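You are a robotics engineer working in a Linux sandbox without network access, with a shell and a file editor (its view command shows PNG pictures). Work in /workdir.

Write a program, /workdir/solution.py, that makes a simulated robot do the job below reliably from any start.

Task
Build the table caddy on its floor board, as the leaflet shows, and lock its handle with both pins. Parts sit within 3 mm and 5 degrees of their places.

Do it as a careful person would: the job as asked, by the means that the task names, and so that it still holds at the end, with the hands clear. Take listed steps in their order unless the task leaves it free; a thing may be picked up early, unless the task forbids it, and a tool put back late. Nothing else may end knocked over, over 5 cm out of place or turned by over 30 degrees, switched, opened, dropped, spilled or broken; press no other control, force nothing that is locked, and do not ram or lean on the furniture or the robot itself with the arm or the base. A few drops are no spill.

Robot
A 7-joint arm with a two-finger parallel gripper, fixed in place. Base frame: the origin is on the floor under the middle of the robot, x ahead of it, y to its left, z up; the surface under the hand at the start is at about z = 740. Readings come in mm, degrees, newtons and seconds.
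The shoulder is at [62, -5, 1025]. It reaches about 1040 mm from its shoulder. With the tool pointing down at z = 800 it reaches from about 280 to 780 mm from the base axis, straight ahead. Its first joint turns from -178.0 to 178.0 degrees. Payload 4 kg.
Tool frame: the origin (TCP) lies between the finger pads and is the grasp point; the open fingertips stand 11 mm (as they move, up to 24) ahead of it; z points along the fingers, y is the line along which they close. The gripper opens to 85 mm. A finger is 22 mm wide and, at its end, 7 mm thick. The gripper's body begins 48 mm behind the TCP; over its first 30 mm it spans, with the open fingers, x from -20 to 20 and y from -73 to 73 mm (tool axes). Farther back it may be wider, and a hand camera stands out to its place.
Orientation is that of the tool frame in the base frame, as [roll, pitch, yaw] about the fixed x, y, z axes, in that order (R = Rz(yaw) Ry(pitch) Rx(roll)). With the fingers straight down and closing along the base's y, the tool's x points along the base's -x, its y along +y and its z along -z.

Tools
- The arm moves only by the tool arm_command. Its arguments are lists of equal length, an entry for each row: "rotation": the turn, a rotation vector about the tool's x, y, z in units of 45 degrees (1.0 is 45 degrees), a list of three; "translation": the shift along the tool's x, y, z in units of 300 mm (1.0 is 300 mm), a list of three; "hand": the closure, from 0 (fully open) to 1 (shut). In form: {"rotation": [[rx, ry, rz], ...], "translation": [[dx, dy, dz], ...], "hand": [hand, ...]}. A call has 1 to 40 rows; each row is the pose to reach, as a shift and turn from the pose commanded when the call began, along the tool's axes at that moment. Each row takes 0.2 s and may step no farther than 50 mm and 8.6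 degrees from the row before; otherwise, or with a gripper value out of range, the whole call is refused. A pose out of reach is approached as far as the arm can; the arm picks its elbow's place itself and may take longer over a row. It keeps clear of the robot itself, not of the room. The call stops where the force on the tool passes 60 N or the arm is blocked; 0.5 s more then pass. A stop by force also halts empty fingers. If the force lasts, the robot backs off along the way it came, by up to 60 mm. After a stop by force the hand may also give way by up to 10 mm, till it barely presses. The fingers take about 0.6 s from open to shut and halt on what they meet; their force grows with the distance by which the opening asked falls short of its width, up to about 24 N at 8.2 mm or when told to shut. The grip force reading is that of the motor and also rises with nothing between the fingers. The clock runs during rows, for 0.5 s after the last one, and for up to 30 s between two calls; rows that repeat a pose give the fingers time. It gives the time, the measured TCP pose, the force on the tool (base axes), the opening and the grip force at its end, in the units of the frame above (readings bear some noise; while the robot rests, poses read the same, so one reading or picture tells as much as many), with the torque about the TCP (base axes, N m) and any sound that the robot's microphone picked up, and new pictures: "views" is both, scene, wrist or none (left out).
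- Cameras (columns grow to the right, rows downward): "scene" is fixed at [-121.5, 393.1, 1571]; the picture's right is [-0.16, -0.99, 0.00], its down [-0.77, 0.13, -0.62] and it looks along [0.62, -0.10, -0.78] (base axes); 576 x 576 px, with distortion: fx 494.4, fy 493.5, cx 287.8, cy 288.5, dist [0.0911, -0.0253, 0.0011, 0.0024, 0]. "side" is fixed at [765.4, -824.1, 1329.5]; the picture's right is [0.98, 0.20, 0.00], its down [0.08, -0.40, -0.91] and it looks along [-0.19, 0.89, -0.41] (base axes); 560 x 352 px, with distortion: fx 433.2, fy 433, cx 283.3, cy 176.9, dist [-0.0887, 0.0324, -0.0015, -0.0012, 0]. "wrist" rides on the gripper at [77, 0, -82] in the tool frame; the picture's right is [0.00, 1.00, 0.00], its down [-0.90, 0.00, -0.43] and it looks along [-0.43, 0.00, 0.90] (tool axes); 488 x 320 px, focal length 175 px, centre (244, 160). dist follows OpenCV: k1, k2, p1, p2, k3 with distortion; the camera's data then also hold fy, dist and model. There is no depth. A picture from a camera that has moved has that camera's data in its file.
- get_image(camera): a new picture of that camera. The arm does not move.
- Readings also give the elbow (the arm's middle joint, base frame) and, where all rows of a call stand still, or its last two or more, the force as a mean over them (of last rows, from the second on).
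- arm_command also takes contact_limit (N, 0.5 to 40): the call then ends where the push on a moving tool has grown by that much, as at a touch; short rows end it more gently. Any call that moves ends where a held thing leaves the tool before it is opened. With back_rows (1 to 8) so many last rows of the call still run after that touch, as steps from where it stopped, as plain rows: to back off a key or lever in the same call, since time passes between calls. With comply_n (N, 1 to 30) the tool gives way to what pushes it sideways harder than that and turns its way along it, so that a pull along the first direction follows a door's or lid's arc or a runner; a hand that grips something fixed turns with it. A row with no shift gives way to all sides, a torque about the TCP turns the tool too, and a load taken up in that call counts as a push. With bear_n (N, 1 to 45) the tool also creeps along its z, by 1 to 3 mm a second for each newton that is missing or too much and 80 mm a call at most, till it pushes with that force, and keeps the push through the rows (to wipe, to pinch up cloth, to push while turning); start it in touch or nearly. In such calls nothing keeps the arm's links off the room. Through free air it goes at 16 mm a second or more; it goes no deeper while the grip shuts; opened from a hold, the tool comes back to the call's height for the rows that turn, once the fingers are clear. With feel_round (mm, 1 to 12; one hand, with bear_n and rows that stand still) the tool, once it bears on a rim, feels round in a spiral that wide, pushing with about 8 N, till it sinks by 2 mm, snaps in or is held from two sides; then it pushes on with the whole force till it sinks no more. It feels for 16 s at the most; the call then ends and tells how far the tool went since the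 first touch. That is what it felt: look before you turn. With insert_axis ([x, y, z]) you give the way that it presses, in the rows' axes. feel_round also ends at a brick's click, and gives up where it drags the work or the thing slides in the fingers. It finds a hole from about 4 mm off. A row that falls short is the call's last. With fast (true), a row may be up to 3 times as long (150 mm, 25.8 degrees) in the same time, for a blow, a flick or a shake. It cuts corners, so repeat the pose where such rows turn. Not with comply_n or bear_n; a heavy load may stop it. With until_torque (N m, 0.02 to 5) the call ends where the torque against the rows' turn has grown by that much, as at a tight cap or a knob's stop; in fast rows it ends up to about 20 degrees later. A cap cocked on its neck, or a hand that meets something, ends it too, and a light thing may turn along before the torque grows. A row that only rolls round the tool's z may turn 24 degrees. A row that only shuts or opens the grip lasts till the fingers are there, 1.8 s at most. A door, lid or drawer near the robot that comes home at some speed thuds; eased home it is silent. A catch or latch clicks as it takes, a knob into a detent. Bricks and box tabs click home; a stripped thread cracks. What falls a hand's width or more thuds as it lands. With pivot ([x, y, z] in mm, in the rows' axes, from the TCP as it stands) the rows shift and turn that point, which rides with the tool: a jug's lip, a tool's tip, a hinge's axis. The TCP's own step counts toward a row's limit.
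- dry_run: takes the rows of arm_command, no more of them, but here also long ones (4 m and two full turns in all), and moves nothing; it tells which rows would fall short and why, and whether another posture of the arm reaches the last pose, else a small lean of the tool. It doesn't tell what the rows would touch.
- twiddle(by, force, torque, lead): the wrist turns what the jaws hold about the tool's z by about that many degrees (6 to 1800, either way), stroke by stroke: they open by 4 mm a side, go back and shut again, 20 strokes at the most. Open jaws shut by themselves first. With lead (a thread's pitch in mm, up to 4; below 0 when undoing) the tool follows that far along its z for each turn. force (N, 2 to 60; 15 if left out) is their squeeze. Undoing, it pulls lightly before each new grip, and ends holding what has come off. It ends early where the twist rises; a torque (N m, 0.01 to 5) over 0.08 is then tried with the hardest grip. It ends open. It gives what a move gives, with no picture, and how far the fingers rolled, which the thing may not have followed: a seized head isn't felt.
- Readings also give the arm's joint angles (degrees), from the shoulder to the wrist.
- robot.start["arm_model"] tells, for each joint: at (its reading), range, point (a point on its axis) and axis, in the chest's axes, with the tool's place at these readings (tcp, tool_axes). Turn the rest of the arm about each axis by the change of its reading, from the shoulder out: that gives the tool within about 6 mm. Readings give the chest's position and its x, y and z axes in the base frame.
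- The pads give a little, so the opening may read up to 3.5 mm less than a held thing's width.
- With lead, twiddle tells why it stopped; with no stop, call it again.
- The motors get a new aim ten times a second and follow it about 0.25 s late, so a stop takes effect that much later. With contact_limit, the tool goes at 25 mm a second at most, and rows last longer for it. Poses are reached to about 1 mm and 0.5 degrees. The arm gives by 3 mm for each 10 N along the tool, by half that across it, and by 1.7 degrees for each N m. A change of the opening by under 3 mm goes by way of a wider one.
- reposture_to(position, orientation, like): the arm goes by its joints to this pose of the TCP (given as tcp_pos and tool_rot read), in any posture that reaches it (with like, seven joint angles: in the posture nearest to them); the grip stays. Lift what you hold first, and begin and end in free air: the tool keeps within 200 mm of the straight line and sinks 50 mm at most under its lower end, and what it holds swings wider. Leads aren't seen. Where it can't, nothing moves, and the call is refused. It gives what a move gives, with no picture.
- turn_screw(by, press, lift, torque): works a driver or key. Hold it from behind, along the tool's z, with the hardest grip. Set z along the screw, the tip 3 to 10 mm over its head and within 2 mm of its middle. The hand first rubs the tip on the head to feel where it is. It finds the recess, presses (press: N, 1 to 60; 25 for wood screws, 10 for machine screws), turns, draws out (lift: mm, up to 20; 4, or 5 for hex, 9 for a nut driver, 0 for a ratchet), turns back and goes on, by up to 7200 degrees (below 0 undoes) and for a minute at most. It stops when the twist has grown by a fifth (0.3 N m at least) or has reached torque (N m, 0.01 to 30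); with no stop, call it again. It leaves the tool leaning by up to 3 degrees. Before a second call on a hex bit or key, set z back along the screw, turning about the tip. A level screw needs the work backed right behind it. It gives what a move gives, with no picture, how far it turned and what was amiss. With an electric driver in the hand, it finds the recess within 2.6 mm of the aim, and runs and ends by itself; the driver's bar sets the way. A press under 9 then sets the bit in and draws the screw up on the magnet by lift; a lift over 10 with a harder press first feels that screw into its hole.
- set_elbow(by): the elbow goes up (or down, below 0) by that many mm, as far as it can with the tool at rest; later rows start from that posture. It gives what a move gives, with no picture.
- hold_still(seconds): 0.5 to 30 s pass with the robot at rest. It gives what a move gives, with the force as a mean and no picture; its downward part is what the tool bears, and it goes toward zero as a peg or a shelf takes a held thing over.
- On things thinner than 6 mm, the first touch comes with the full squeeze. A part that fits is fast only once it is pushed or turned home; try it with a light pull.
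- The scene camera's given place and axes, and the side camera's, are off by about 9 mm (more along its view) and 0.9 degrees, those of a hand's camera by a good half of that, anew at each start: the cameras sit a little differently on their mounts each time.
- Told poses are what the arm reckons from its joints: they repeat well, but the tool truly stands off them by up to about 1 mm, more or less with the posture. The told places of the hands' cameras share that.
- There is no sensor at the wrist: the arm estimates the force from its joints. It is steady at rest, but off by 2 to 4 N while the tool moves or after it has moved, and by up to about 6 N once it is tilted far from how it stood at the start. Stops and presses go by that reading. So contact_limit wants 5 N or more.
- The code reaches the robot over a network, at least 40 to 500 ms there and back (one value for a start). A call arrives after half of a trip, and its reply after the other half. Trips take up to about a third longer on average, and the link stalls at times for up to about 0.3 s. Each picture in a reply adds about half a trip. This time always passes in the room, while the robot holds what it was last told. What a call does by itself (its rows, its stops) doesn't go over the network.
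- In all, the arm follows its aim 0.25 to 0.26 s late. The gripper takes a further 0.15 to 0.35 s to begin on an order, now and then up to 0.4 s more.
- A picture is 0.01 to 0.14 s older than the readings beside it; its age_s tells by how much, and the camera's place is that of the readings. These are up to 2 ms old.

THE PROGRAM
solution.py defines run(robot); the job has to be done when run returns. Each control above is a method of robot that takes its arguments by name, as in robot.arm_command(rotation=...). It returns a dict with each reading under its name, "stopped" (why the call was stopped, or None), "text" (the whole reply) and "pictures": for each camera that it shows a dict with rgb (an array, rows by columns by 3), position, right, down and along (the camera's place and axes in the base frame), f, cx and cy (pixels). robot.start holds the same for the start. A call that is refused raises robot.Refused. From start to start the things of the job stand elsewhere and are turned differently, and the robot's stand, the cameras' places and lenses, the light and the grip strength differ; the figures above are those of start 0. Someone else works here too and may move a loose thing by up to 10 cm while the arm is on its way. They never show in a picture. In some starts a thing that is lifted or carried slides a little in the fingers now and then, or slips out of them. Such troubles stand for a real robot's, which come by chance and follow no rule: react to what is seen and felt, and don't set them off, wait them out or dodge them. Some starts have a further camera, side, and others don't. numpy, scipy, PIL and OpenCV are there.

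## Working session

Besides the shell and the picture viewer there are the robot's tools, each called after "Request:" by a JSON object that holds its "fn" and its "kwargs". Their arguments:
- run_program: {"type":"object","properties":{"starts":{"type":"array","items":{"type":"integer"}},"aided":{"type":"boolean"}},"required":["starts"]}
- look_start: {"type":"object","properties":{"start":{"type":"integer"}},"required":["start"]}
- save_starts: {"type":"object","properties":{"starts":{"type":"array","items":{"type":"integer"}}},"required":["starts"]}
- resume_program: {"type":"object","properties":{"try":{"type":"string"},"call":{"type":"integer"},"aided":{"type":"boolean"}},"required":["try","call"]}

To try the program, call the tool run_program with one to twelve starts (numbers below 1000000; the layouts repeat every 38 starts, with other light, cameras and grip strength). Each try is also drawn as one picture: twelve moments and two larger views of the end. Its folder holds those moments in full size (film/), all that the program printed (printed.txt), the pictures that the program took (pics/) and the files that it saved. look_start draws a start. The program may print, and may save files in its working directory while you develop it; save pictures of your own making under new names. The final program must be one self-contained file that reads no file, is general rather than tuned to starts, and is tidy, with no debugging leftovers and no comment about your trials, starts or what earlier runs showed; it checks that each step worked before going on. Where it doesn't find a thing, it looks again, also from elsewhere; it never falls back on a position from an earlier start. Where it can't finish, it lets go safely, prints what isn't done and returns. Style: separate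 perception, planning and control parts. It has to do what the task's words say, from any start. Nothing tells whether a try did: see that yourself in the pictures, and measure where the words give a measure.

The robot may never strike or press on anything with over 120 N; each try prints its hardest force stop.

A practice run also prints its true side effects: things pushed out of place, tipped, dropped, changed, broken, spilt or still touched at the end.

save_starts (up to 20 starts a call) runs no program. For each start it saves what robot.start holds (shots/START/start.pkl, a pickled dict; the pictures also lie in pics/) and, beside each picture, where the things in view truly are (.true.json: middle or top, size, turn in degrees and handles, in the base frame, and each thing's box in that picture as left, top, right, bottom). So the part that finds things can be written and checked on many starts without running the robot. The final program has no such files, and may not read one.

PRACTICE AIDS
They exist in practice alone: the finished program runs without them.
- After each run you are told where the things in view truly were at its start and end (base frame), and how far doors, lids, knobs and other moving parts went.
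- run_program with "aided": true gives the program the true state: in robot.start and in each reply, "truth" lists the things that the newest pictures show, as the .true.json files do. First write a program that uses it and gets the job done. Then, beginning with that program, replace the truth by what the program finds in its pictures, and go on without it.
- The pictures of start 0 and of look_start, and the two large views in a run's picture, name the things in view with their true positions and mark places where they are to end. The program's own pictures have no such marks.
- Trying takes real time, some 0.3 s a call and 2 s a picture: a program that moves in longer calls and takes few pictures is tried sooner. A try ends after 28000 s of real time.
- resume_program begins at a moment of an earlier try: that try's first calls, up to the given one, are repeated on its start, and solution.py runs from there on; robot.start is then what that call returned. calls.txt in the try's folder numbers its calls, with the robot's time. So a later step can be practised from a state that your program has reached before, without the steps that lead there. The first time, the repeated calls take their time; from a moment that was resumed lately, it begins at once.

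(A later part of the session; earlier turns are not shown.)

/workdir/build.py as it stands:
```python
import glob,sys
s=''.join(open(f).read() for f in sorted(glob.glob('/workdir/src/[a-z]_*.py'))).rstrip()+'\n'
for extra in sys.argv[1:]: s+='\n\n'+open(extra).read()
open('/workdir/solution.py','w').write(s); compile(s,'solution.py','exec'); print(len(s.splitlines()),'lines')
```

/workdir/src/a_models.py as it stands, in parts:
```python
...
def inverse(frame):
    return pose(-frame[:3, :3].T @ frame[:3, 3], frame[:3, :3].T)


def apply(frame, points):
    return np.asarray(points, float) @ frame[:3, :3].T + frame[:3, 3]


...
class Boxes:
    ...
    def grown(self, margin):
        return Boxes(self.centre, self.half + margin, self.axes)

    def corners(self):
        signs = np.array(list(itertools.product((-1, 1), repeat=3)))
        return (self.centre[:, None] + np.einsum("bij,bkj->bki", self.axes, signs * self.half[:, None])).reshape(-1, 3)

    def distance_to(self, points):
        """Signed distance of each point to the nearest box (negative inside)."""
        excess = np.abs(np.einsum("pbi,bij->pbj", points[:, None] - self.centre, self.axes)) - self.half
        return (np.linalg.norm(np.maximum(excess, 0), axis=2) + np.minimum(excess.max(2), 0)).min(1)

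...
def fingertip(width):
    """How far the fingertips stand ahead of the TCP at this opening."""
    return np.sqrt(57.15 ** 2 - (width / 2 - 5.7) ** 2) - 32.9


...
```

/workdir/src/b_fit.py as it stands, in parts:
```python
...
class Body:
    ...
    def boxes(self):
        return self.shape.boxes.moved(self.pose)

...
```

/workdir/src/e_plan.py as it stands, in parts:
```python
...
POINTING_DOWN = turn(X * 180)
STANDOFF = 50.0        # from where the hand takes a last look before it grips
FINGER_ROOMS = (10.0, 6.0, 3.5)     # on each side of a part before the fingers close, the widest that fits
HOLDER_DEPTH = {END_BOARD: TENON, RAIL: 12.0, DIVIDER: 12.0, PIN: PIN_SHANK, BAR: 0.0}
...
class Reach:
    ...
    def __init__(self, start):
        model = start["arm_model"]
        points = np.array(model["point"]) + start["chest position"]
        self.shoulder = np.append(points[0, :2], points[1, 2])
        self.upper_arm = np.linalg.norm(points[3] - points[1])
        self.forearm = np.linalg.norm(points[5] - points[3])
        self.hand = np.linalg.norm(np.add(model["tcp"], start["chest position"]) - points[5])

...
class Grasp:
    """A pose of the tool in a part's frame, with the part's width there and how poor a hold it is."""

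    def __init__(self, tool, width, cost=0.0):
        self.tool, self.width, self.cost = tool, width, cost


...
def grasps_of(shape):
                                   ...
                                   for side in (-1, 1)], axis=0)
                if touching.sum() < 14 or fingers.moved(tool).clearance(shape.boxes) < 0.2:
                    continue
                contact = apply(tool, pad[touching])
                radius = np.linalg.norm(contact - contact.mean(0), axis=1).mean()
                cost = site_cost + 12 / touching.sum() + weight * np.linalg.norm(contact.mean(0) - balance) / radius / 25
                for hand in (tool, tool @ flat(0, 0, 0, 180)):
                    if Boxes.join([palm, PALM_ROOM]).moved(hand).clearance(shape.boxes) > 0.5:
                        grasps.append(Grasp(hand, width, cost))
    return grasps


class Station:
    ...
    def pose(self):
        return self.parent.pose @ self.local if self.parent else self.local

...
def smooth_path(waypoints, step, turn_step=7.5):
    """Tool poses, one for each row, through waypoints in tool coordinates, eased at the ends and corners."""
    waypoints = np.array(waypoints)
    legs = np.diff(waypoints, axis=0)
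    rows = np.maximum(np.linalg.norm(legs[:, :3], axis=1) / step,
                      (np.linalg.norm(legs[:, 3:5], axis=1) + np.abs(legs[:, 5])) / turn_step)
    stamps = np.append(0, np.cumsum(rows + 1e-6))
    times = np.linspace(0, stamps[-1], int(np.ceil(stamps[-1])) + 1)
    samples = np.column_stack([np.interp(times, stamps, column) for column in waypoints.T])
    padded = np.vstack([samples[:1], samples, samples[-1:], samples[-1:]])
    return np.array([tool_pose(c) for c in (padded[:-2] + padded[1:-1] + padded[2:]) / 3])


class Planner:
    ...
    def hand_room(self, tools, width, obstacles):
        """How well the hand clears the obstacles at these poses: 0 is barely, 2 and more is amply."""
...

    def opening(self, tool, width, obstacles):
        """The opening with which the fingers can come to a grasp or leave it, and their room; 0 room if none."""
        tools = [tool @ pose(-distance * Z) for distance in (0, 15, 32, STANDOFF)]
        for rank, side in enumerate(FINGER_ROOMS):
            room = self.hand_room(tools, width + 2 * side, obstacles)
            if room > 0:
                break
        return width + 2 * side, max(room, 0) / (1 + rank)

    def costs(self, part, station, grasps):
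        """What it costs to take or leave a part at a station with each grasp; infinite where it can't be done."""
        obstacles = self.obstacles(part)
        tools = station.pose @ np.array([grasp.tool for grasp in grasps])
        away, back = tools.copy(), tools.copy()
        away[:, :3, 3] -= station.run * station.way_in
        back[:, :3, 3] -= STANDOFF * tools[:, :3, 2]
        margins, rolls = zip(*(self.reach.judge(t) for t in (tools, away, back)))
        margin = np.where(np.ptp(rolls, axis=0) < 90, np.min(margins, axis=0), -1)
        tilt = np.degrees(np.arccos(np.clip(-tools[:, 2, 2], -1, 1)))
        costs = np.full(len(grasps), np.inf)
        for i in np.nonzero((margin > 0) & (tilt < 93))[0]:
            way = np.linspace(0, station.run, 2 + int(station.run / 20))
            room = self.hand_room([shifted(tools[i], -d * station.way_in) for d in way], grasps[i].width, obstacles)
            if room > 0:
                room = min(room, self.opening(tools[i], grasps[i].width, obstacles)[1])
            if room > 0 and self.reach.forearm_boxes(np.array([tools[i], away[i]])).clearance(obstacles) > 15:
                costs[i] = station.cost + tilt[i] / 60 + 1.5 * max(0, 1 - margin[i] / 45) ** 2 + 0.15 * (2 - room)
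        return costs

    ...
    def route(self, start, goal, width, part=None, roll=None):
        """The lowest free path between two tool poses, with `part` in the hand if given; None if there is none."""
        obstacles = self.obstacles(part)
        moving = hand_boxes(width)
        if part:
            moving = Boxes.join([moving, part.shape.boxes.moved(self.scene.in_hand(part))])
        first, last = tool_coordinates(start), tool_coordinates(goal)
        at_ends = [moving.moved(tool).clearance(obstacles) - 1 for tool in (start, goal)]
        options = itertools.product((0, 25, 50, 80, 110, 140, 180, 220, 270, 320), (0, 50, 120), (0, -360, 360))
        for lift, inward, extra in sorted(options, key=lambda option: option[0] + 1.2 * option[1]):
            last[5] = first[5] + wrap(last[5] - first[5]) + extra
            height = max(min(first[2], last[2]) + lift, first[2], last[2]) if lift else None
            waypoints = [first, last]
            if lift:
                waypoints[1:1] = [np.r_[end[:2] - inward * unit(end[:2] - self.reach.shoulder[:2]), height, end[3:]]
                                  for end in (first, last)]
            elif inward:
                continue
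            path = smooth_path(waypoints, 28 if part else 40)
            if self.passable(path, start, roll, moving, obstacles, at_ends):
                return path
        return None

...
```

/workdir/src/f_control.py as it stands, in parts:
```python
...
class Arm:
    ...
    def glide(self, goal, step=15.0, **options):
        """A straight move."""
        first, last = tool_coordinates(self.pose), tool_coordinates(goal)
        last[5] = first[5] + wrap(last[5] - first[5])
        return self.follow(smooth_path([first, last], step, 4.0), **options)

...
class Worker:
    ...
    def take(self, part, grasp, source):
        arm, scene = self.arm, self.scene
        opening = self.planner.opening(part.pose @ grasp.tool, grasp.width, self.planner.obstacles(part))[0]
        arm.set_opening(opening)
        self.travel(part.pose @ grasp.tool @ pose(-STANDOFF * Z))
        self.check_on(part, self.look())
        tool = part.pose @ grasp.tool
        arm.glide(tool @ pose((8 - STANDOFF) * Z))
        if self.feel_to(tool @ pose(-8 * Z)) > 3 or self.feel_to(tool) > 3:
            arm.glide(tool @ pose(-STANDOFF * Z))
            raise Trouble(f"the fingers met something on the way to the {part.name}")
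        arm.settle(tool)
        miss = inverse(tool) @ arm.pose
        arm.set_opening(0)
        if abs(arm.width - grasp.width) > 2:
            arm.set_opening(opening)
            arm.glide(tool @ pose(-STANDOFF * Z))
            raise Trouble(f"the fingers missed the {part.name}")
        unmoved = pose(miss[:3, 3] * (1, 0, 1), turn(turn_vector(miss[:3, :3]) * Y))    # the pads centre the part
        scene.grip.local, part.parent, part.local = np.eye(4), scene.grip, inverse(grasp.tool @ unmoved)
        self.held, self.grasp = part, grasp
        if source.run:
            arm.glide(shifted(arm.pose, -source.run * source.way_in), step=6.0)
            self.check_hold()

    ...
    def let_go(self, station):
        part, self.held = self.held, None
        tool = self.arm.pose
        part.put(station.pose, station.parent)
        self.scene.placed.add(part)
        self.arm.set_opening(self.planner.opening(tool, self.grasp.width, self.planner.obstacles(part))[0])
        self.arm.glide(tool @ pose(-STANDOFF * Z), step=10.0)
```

View /workdir/runs/007_start0/o051_hold.jpg

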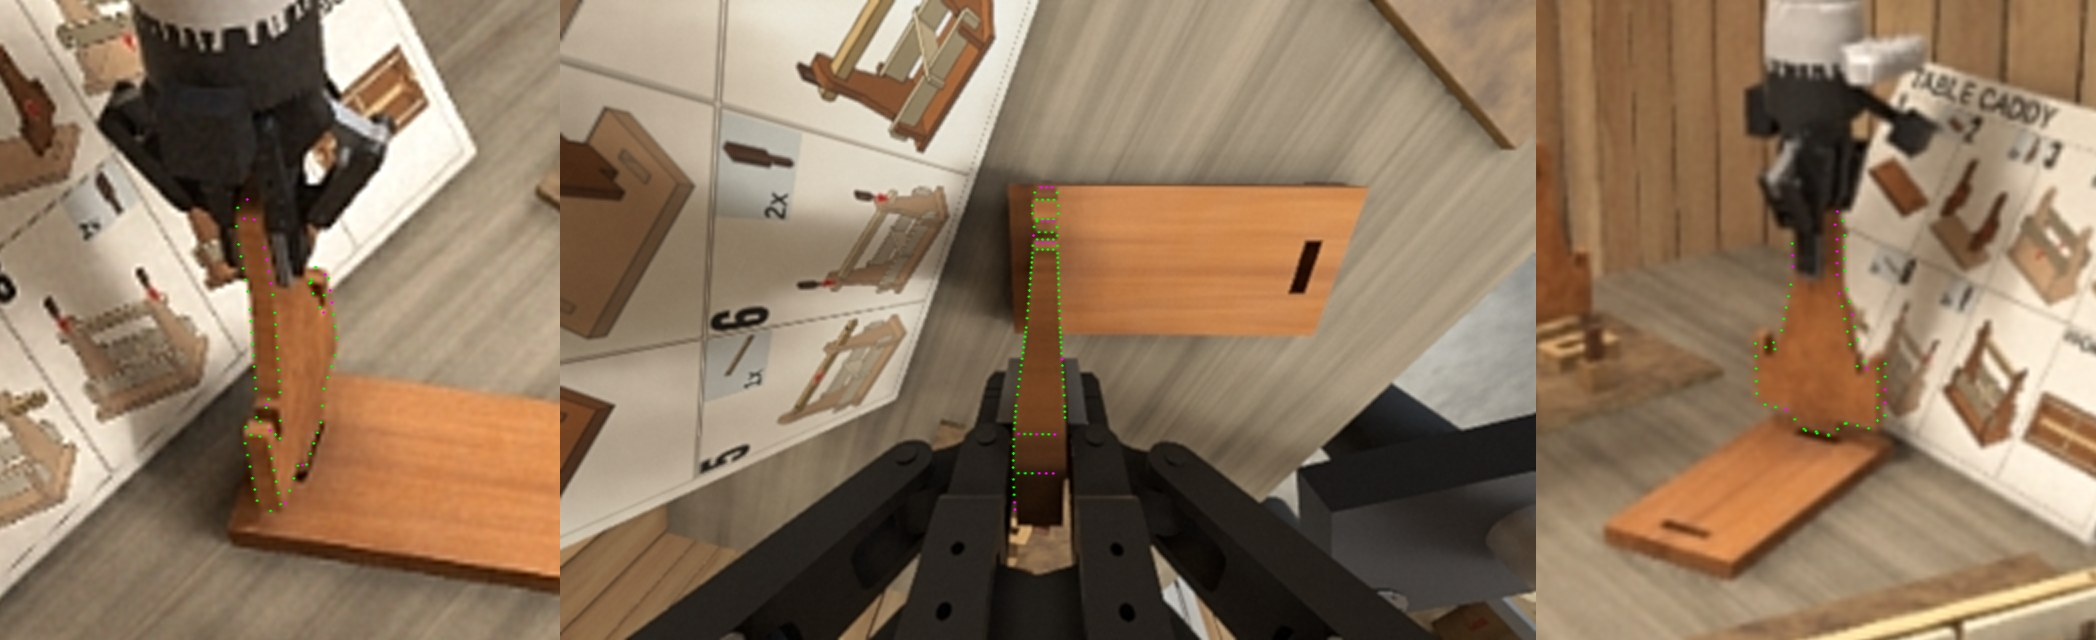

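```bash
cd /workdir && python - <<'E'
s=open('src/e_plan.py').read()
s=s.replace('''    """Tool poses, one for each row, through waypoints in tool coordinates, eased at the ends and corners."""''','''    """Tool poses, one for each row, through waypoints in tool coordinates, eased at the ends and corners.

    `step` is the longest shift of a row: one number, or one for each leg.
    """''')
s=s.replace('''            path = smooth_path(waypoints, 28 if part else 40)
''','''            speed = 28 if part else 38
            path = smooth_path(waypoints, np.clip(np.linalg.norm(np.diff(waypoints, axis=0)[:, :3], axis=1) / 4, 10, speed))
''')
s=s.replace("STANDOFF = 50.0        # from where the hand takes a last look before it grips\n","")
s=s.replace('''    def __init__(self, tool, width, cost=0.0):
        self.tool, self.width, self.cost = tool, width, cost
''','''    def __init__(self, shape, tool, width, cost=0.0):
        self.tool, self.width, self.cost = tool, width, cost
        points = apply(inverse(tool), shape.boxes.grown(0).corners())
        between = np.linspace(-40, fingertip(width), 30)[:, None, None] * Z + np.array([-14, 0, 14])[:, None] * X
        between = between.reshape(-1, 3)
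        deepest = between[shape.boxes.distance_to(apply(tool, between)) < 1.5, 2].min(initial=10)
        self.standoff = max(42.0, fingertip(width) - deepest + 14)    # how far back the fingertips are clear of it
''').replace("        points = apply(inverse(tool), shape.boxes.grown(0).corners())\n","")
s=s.replace("grasps.append(Grasp(hand, width, cost))","grasps.append(Grasp(shape, hand, width, cost))")
s=s.replace('''    def opening(self, tool, width, obstacles):''','''    def opening(self, tool, grasp, obstacles):''')
s=s.replace("for distance in (0, 15, 32, STANDOFF)]","for distance in np.linspace(0, grasp.standoff, 4)]")
s=s.replace("room = self.hand_room(tools, width + 2 * side, obstacles)","room = self.hand_room(tools, grasp.width + 2 * side, obstacles)")
s=s.replace("return width + 2 * side, max","return grasp.width + 2 * side, max")
s=s.replace("back[:, :3, 3] -= STANDOFF * tools[:, :3, 2]","back[:, :3, 3] -= np.array([[grasp.standoff] for grasp in grasps]) * tools[:, :3, 2]")
s=s.replace("self.opening(tools[i], grasps[i].width, obstacles)","self.opening(tools[i], grasps[i], obstacles)")
open('src/e_plan.py','w').write(s)
s=open('src/f_control.py').read()
s=s.replace("grasp.tool, grasp.width, self.planner","grasp.tool, grasp, self.planner").replace("opening(tool, self.grasp.width,","opening(tool, self.grasp,")
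s=s.replace("arm.glide(tool @ pose(-STANDOFF * Z), step=10.0)","arm.glide(tool @ pose(-self.grasp.standoff * Z), step=10.0)").replace("STANDOFF","grasp.standoff")
open('src/f_control.py','w').write(s)
E
python build.py x_debug.py
```

```text
1617 lines
```

Request:
{"fn": "run_program", "kwargs": {"starts": [0], "aided": true}}

```text
start 0: the program ran to its end; ended at 407 s after 298 calls; force stops 0; side effects: none; picture: runs/008_start0/film.png
truly, at the start (base frame, mm): caddy floor middle [510.0, 331.0, 748.0], turned 70.0 degrees; end board middle [244.0, 601.0, 845.0], turned 51.0 degrees; side rail middle [692.0, 91.0, 767.0], turned 37.0 degrees; end board middle [295.0, 560.0, 845.0], turned 51.0 degrees; side rail middle [727.0, 45.0, 767.0], turned 37.0 degrees; short divider middle [186.0, 480.0, 767.0], turned -39.0 degrees; handle bar middle [686.0, 148.0, 757.0], turned -144.0 degrees; locking pin middle [280.0, 438.0, 779.0], turned -39.0 degrees; locking pin middle [330.0, 500.0, 779.0], turned -39.0 degrees; caddy leaflet middle [683.0, 514.0, 873.0], turned -45.0 degrees; parts board middle [683.0, 103.0, 750.0], turned -53.0 degrees; parts board middle [263.0, 528.0, 757.0], turned -39.0 degrees
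truly, at the end (base frame, mm): caddy floor middle [510.0, 331.0, 748.0], turned 70.0 degrees; end board middle [478.0, 242.0, 834.0], turned 160.0 degrees; side rail middle [550.0, 317.0, 798.0], turned 70.0 degrees; end board middle [542.0, 421.0, 834.0], turned 160.0 degrees; side rail middle [471.0, 345.0, 798.0], turned 70.0 degrees; short divider middle [510.0, 331.0, 798.0], turned 160.0 degrees; handle bar middle [509.0, 328.0, 901.0], turned 70.0 degrees; locking pin middle [280.0, 437.0, 779.0], turned -38.0 degrees; locking pin middle [330.0, 500.0, 779.0], turned -38.0 degrees; parts board middle [262.0, 528.0, 757.0], turned -38.0 degrees; caddy leaflet middle [683.0, 514.0, 873.0], turned -45.0 degrees
^^^^^^^^^^
  File "solution.py", line 1592, in g
    r=f(self,*a,**k)
  File "solution.py", line 1379, in take
    self.check_on(part, self.look())
    ~~~~~~~~~~~~~^^^^^^^^^^^^^^^^^^^
  File "solution.py", line 1337, in check_on
    raise Moved(body)
<run_path>.Moved: the pin 2 is not where it was
```

```bash
cd /workdir; sed -n '19,$p' runs/008_start0/log.txt | grep -v '^  [ F]' | cut -c1-200 | sed 's/  */ /g'
```

```text
[ 62 104] TAKE end board 2 w12 tip[ 0. 0. 118.] tilt0
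[ 68 112] follow_up end board 2 True moved [ 0.18 -0.44 -0.31 -0.01 -0. 0.2 ] sc0.94/53 wr0.92/62 si0.92/36 err [-0.8 -1.5 -1.6] tilt 0
[ 70 117] arm_command 13 [243.3 599.8 916.3] F [-0.3 -0.2 1.1] w 32.7 
[ 71 119] arm_command 4 [243.5 599.9 908.2] F [-0.8 0. 1.6] w 32.7 
[ 75 125] taken w 11.9 [ 71.8 48.9 -2.2 49.9 1.3 81.4 -22. ]
[ 75 125] PUT floor board [-95. 0. 0. 0. 0. 90.] w12 tip[ 0. 0. 118.] tilt0
[ 80 132] hold end board 2 True grip [ 1.01 -0.43 -0.96 -0.08 0.31 -0.08] sc0.96/43 wr0.96/71 si0.89/48 err [-0.5 -0.2 -0.2] tilt 0
[ 80 132] follow_up floor board True moved [ 0.47 0.21 0.27 -0.01 -0. 0.03] sc0.97/99 wr0.93/105 si0.93/43 err [-0.6 -0.4 -0.9] tilt 0
[ 85 136] hold end board 2 True grip [ 1.29 -0.38 -1.35 -0.01 0.16 -0.09] sc0.96/42 wr0.99/73 si0.92/48 err [-0.6 -0.6 -0.1] tilt 0
[ 85 136] follow_up floor board True moved [ 0.17 -0.02 -0.11 0.01 -0. -0.05] sc0.97/99 wr0.94/110 si0.93/45 err [-0.5 -0.3 -1. ] tilt 0
[ 87 140] arm_command 3 [478.8 241.3 912. ] F [ 0. 0.5 -0.6] w 11.9 
[ 90 145] arm_command 7 [478.8 241.9 896. ] F [-0.1 -0.3 0.1] w 11.9 stopped in row 7: the force on the tool changed by as much as was aske 
[ 90 145] pushed: short 0.7 off [ 0.07 -0.66 0.69 -0.14 0. -0.11] [ 14.2 34.7 -24.8 91.3 16.4 57.7 116.1]
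[ 96 150] follow_up end board 2 True moved [ 0.07 0.41 -0.1 -0.08 -0.07 -0. ] sc0.94/49 wr1.00/64 si0.91/49 err [ 0.4 -1. -1.1] tilt 0
[ 96 150] TAKE side rail 1 w8 tip[-20. 0. -8.] tilt0
[102 161] follow_up side rail 1 True moved [-1.1 0.03 0.63 0.09 0.02 0.01] sc0.92/43 wr0.99/145 si0.97/38 err [-0.6 -1. -0.1] tilt 0
[104 165] arm_command 8 [675.1 77.6 791.1] F [-1. -0.2 0.7] w 28.7 
[105 167] arm_command 4 [676.1 77.6 783. ] F [-1.5 0.1 0.3] w 28.7 
[109 173] taken w 7.9 [ 8.5 54.3 3.3 62.9 -3. 63.1 32.2]
[109 173] PUT floor board [ 0. -42. 42. 0. 0. 0.] w8 tip[-20. 0. -8.] tilt0
[114 178] hold side rail 1 True grip [ 0.67 0.25 0.13 -0.05 -0.04 -0.16] sc0.93/57 wr0.94/117 si0.93/30 err [-0.5 -0.5 -0.2] tilt 0
[114 178] follow_up floor board True moved [-0.49 -0.32 0.17 -0.02 -0.05 0.1 ] sc0.98/99 wr0.99/99 si0.94/39 err [-0.5 -1.1 -0.8] tilt 0
[119 181] hold side rail 1 True grip [ 0.87 0.24 0.09 -0.11 0.02 -0.16] sc0.96/57 wr0.97/117 si0.93/30 err [ 0.6 -0.4 -0.5] tilt 0
[119 181] follow_up floor board True moved [ 0.2 -0.02 0.03 -0.03 -0.04 0.03] sc0.97/99 wr0.92/100 si0.84/38 err [-0.4 -1. -0.8] tilt 0
[121 184] arm_command 3 [542. 297.1 850.8] F [ 0.8 -0.3 1.3] w 7.9 
[124 189] arm_command 6 [541.9 295.9 834.7] F [ 0. -0.2 -0.6] w 7.9 
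[125 191] arm_command 6 [542.3 296.9 818.9] F [-1. 0.2 0.3] w 7.9 
[126 192] arm_command 4 [542.3 296.4 814.2] F [-0.9 0. 0.6] w 7.9 stopped in row 4: the force on the tool changed by as much as was aske 
[126 192] pushed: short 0.3 off [ 0.07 -0.43 0.33 -0.28 0.13 -0.17] [28.9 48. -4.9 77.9 4.8 54.4 35. ]
[132 197] follow_up side rail 1 True moved [-0.83 -0.33 0.57 0.05 0.01 -0.2 ] sc0.65/61 wr0.99/143 si1.00/30 err [-0.8 -1. -0.3] tilt 0
[132 197] TAKE side rail 2 w8 tip[-20. 0. -8.] tilt0
[138 205] follow_up side rail 2 True moved [-0.18 0.16 -0.53 -0.05 -0. 0.01] sc0.98/53 wr1.00/143 si0.96/53 err [-0.3 -0.9 -0.6] tilt 0
[140 209] arm_command 8 [710.5 31.9 790.7] F [-0.1 -2. 0.3] w 28.1 
[141 210] arm_command 4 [710.8 31.8 782. ] F [ 0.9 -0.1 -0.2] w 28.1 
[145 217] taken w 7.9 [ 3.4 58.6 1.4 53.2 -0.8 68. 35.4]
[145 217] PUT floor board [ 0. 42. 42. 0. 0. 0.] w8 tip[-20. 0. -8.] tilt0
[150 224] hold side rail 2 True grip [-0.15 0.54 -1.72 -0.06 0.52 -0.13] sc0.93/77 wr0.86/115 si0.81/23 err [-0. -0.9 -0.6] tilt 1
[150 224] follow_up floor board True moved [ 0.36 -0.22 -0.39 -0.04 0.02 0.02] sc0.93/71 wr0.68/56 si0.92/39 err [-0.1 -1.3 -0.6] tilt 0
[155 228] hold side rail 2 True grip [-0.16 0.4 -1.74 -0. 0.37 -0.12] sc0.95/76 wr1.00/115 si0.84/19 err [ 0.4 -0.9 -0.1] tilt 0
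[155 228] follow_up floor board True moved [ 0.31 0.03 0.23 0. 0.01 -0.04] sc0.93/85 wr0.96/57 si0.92/39 err [-0. -1. -0.4] tilt 0
[157 231] arm_command 3 [462.5 324.9 849.7] F [ 0. -1.4 -0.8] w 7.9 
[160 236] arm_command 6 [462.7 325.3 833.1] F [-1.6 -0.6 1.1] w 7.9 
[161 238] arm_command 6 [463. 325.1 817. ] F [-0.4 -0.7 0.8] w 7.9 
[162 239] arm_command 4 [463.4 325.7 813. ] F [-1.1 -0.9 1. ] w 7.9 stopped in row 4: the force on the tool changed by as much as was aske 
[162 239] pushed: short 0.4 off [0.17 0.09 0.43 0.07 0.14 0.31] [33.7 43.5 -8.5 88.8 7.8 48.6 25.2]
[168 244] follow_up side rail 2 True moved [-0.01 0.36 0.03 -0.15 -0. 0.18] sc0.99/77 wr1.00/143 si0.72/18 err [-0.8 -1.6 -0.4] tilt 0
[168 244] TAKE divider w8 tip[ 0. 0. -3.] tilt0
[174 252] follow_up divider True moved [-0.18 0.86 0.62 0.21 -0.05 -0.04] sc0.93/14 wr1.00/76 si0.90/10 err [ 0.3 -0.3 -0.3] tilt 0
[176 256] arm_command 8 [185.7 479.2 796.1] F [-0.6 -1.2 -0.4] w 28.1 
[177 258] arm_command 4 [185.8 480. 788. ] F [-1.2 -1.2 0.8] w 28.1 
[181 264] taken w 7.9 [ 58.8 42.9 -26.8 93.6 24.2 49.1 46.1]
[181 264] PUT floor board [ 0. 0. 42. 0. 0. 90.] w8 tip[ 0. 0. -3.] tilt0
[186 272] hold divider True grip [-0.4 0.75 0.57 0.03 0.68 0.05] sc1.00/18 wr0.96/48 si1.00/22 err [-0.5 -0.6 -1. ] tilt 0
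[186 272] follow_up floor board True moved [ 0.22 0.1 0.42 0.02 0.03 -0.03] sc0.96/85 wr0.88/83 si0.97/39 err [-0.4 -0.8 0. ] tilt 0
[191 276] hold divider True grip [-0.25 0.99 0.38 -0.03 0.43 0.02] sc1.00/18 wr0.98/50 si1.00/21 err [-0.2 -0.3 -0.8] tilt 1
[191 276] follow_up floor board True moved [-0.15 0.05 0.04 0.03 -0.01 0.01] sc0.93/83 wr0.97/82 si0.97/39 err [-0.5 -0.9 0.1] tilt 0
[193 279] arm_command 3 [510.2 330.7 855.9] F [-0.7 -0.7 1.1] w 7.9 
[196 283] arm_command 6 [509.7 330.6 840.1] F [-1.2 0.3 -0.1] w 7.9 
[197 285] arm_command 6 [510.6 331.1 824. ] F [-1.5 -1.5 0.2] w 7.9 
[198 286] arm_command 4 [510.7 331.2 818.9] F [ 0.7 -0.6 4.4] w 7.9 
[198 286] pushed: short -0.6 off [-0.57 -0.4 -0.63 -0.11 0.39 0.25] [ 43.1 46.8 12.7 80. -11.5 54.5 -47.1]
[204 292] follow_up divider True moved [-0.49 0. -0.15 -0.11 -0.03 0.13] sc1.00/25 wr1.00/78 si0.89/16 err [ 0. -1. -0.1] tilt 0
[204 292] TAKE handle bar w16 tip[38. 0. -7.] tilt2
[210 300] follow_up handle bar True moved [-0.86 -0.33 0.44 0.32 -0.06 0.08] sc0.96/55 wr0.96/108 si0.97/58 err [-0.4 -1.1 -0.1] tilt 0
[212 305] arm_command 8 [715.4 170.2 782.4] F [1.1 0.7 0.7] w 37.0 
[213 306] arm_command 4 [715.6 169.9 774. ] F [-0.6 0.6 1.1] w 37.0 
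[216 311] taken w 15.8 [15.5 63.8 1. 45.6 0.7 69.9 21. ]
[217 318] SLIDE [-95. 0. 145. 0. 0. 180.] w16 tip[38. 0. -7.] tilt0
[221 319] hold handle bar True grip [ 1.83 0.04 0.56 0.03 -0.1 -0.17] sc0.97/84 wr0.97/64 si0.90/36 err [-0.1 -0.5 -0.4] tilt 1
[221 319] follow_up floor board True moved [ 0.36 0.42 -0.28 -0.03 -0.02 0.02] sc0.98/85 wr0.00/0 si0.94/35 err [-0.4 -0.6 -0.4] tilt 0
[226 323] hold handle bar True grip [ 1.69 0.28 0.79 0.01 -0.15 -0.16] sc0.96/84 wr0.95/64 si0.91/36 err [-0.2 -0.5 -0.7] tilt 1
[226 323] follow_up floor board True moved [ 0.03 0.18 -0.25 -0.01 -0.03 0.04] sc1.00/85 wr0.00/0 si0.94/35 err [-0.6 -0.5 -0.6] tilt 0
[228 326] arm_command 3 [420.4 81.7 917.9] F [-0.7 -0.4 -0.5] w 15.8 
[229 328] arm_command 6 [426.5 97.6 918.2] F [-0.5 -1.2 0. ] w 15.8 
[233 329] follow_up floor board True moved [ 0.12 -0.54 -0.14 -0.01 -0.02 0.01] sc0.96/85 wr0.00/0 si0.97/35 err [-0. -0.6 -0.8] tilt 0
[234 333] arm_command 10 [440.2 134.6 918.2] F [-2.3 0.7 0.5] w 15.8 
[235 336] arm_command 10 [453.1 170. 918.4] F [-2.3 -0.6 0.3] w 15.8 
[236 338] arm_command 10 [466.1 206.4 918.2] F [-1.9 -2.2 4.2] w 15.8 
[240 339] hold handle bar True grip [ 1.77 0.44 1.32 0.01 -0.14 -0.06] sc0.96/83 wr1.00/54 si0.91/28 err [-0.1 -0.4 -1.2] tilt 0
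[240 339] follow_up floor board True moved [ 0.67 0.39 0.07 -0.02 0.19 -0.09] sc0.87/84 wr1.00/20 si0.94/35 err [-0.2 0.2 -0.7] tilt 0
[248 348] follow_up handle bar True moved [-0.19 0.38 -0.5 0.06 0.15 0.22] sc0.99/87 wr1.00/96 si0.95/35 err [-0.8 -0.8 -0.9] tilt 0
[248 348] TAKE handle bar w16 tip[-56. 0. -10.] tilt0
[255 359] follow_up handle bar True moved [0.55 0.4 0.17 0.04 0.01 0.02] sc0.99/87 wr0.97/74 si0.99/34 err [-0.6 -1.4 -0.8] tilt 0
[257 363] arm_command 8 [496.7 294.3 922.3] F [-1.1 -1.6 -0.2] w 37.0 
[258 365] arm_command 4 [497.9 294.6 914.2] F [-0.8 0.1 0.1] w 37.3 
[261 369] taken w 15.8 [29.2 36.1 -7.6 81. 4.8 63. 33. ]
[261 369] SLIDE [ 0. 0. 145. 0. 0. 180.] w16 tip[-56. 0. -10.] tilt0
[265 370] hold handle bar True grip [-0.08 0.19 -0.1 -0.09 -0. 0.12] sc0.99/78 wr0.98/50 si1.00/22 err [-0.3 -1.3 -0.6] tilt 0
[265 370] follow_up floor board True moved [-0.01 -0.05 0.07 -0.01 0. 0.02] sc1.00/85 wr1.00/9 si0.91/35 err [-0.2 -1.1 -0.6] tilt 0
[270 375] hold handle bar True grip [-0.3 0.22 0.77 -0.13 -0.16 0.09] sc1.00/80 wr0.93/49 si0.99/24 err [-0. -1.5 -1.4] tilt 0
[270 375] follow_up floor board True moved [ 0.4 -0.07 -0.24 -0.01 0.02 0. ] sc0.99/85 wr0.00/0 si0.97/35 err [ 0. -0.8 -0.8] tilt 0
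[272 378] arm_command 3 [516.6 348.2 915. ] F [0.2 1.2 0.2] w 15.8 
[273 380] arm_command 6 [521.4 362.9 915.2] F [-0.3 -0.8 0.1] w 15.8 
[277 381] follow_up floor board True moved [-0.63 0.31 0.06 -0.01 0.03 -0.09] sc0.96/85 wr0.77/26 si0.97/35 err [-0.5 -1.3 -0.7] tilt 0
[278 384] arm_command 4 [523.4 369.2 915. ] F [-0.1 -0.7 1.3] w 15.8 
[279 385] arm_command 4 [526.5 376.3 914.9] F [ 0.7 -0.5 0.1] w 15.8 
[280 387] arm_command 4 [528.1 383.2 915.2] F [-0.7 -0.6 -1.6] w 15.8 
[284 388] hold handle bar True grip [ 0.19 0.03 0.01 -0.1 -0.26 -0.01] sc0.95/69 wr0.84/41 si0.93/19 err [ 0.3 -1.3 0.2] tilt 0
[284 388] follow_up floor board True moved [ 1.1 0.17 0.49 -0.07 0.09 -0.05] sc0.91/85 wr1.00/26 si0.94/35 err [-0.3 -0.2 -0.2] tilt 0
[292 397] follow_up handle bar True moved [ 0.88 -0.14 -0.5 -0.11 -0.09 0.11] sc0.91/80 wr0.88/82 si0.87/25 err [ 1.2 4. -0.7] tilt 0
[292 397] TAKE pin 2 w16 tip[ 0. -8. 6.] tilt0
[298 406] follow_up pin 2 False moved [0. 0. 0. 0. 0. 0.] sc0.89/9 wr0.39/18 si1.00/5 err [-0.2 0.2 -0.6] tilt 0
[298 406] TROUBLE the pin 2 is not where it was
[298 406] Traceback (most recent call last):
<run_path>.Moved: the pin 2 is not where it was

[298 406] cpu 37.468114985
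```

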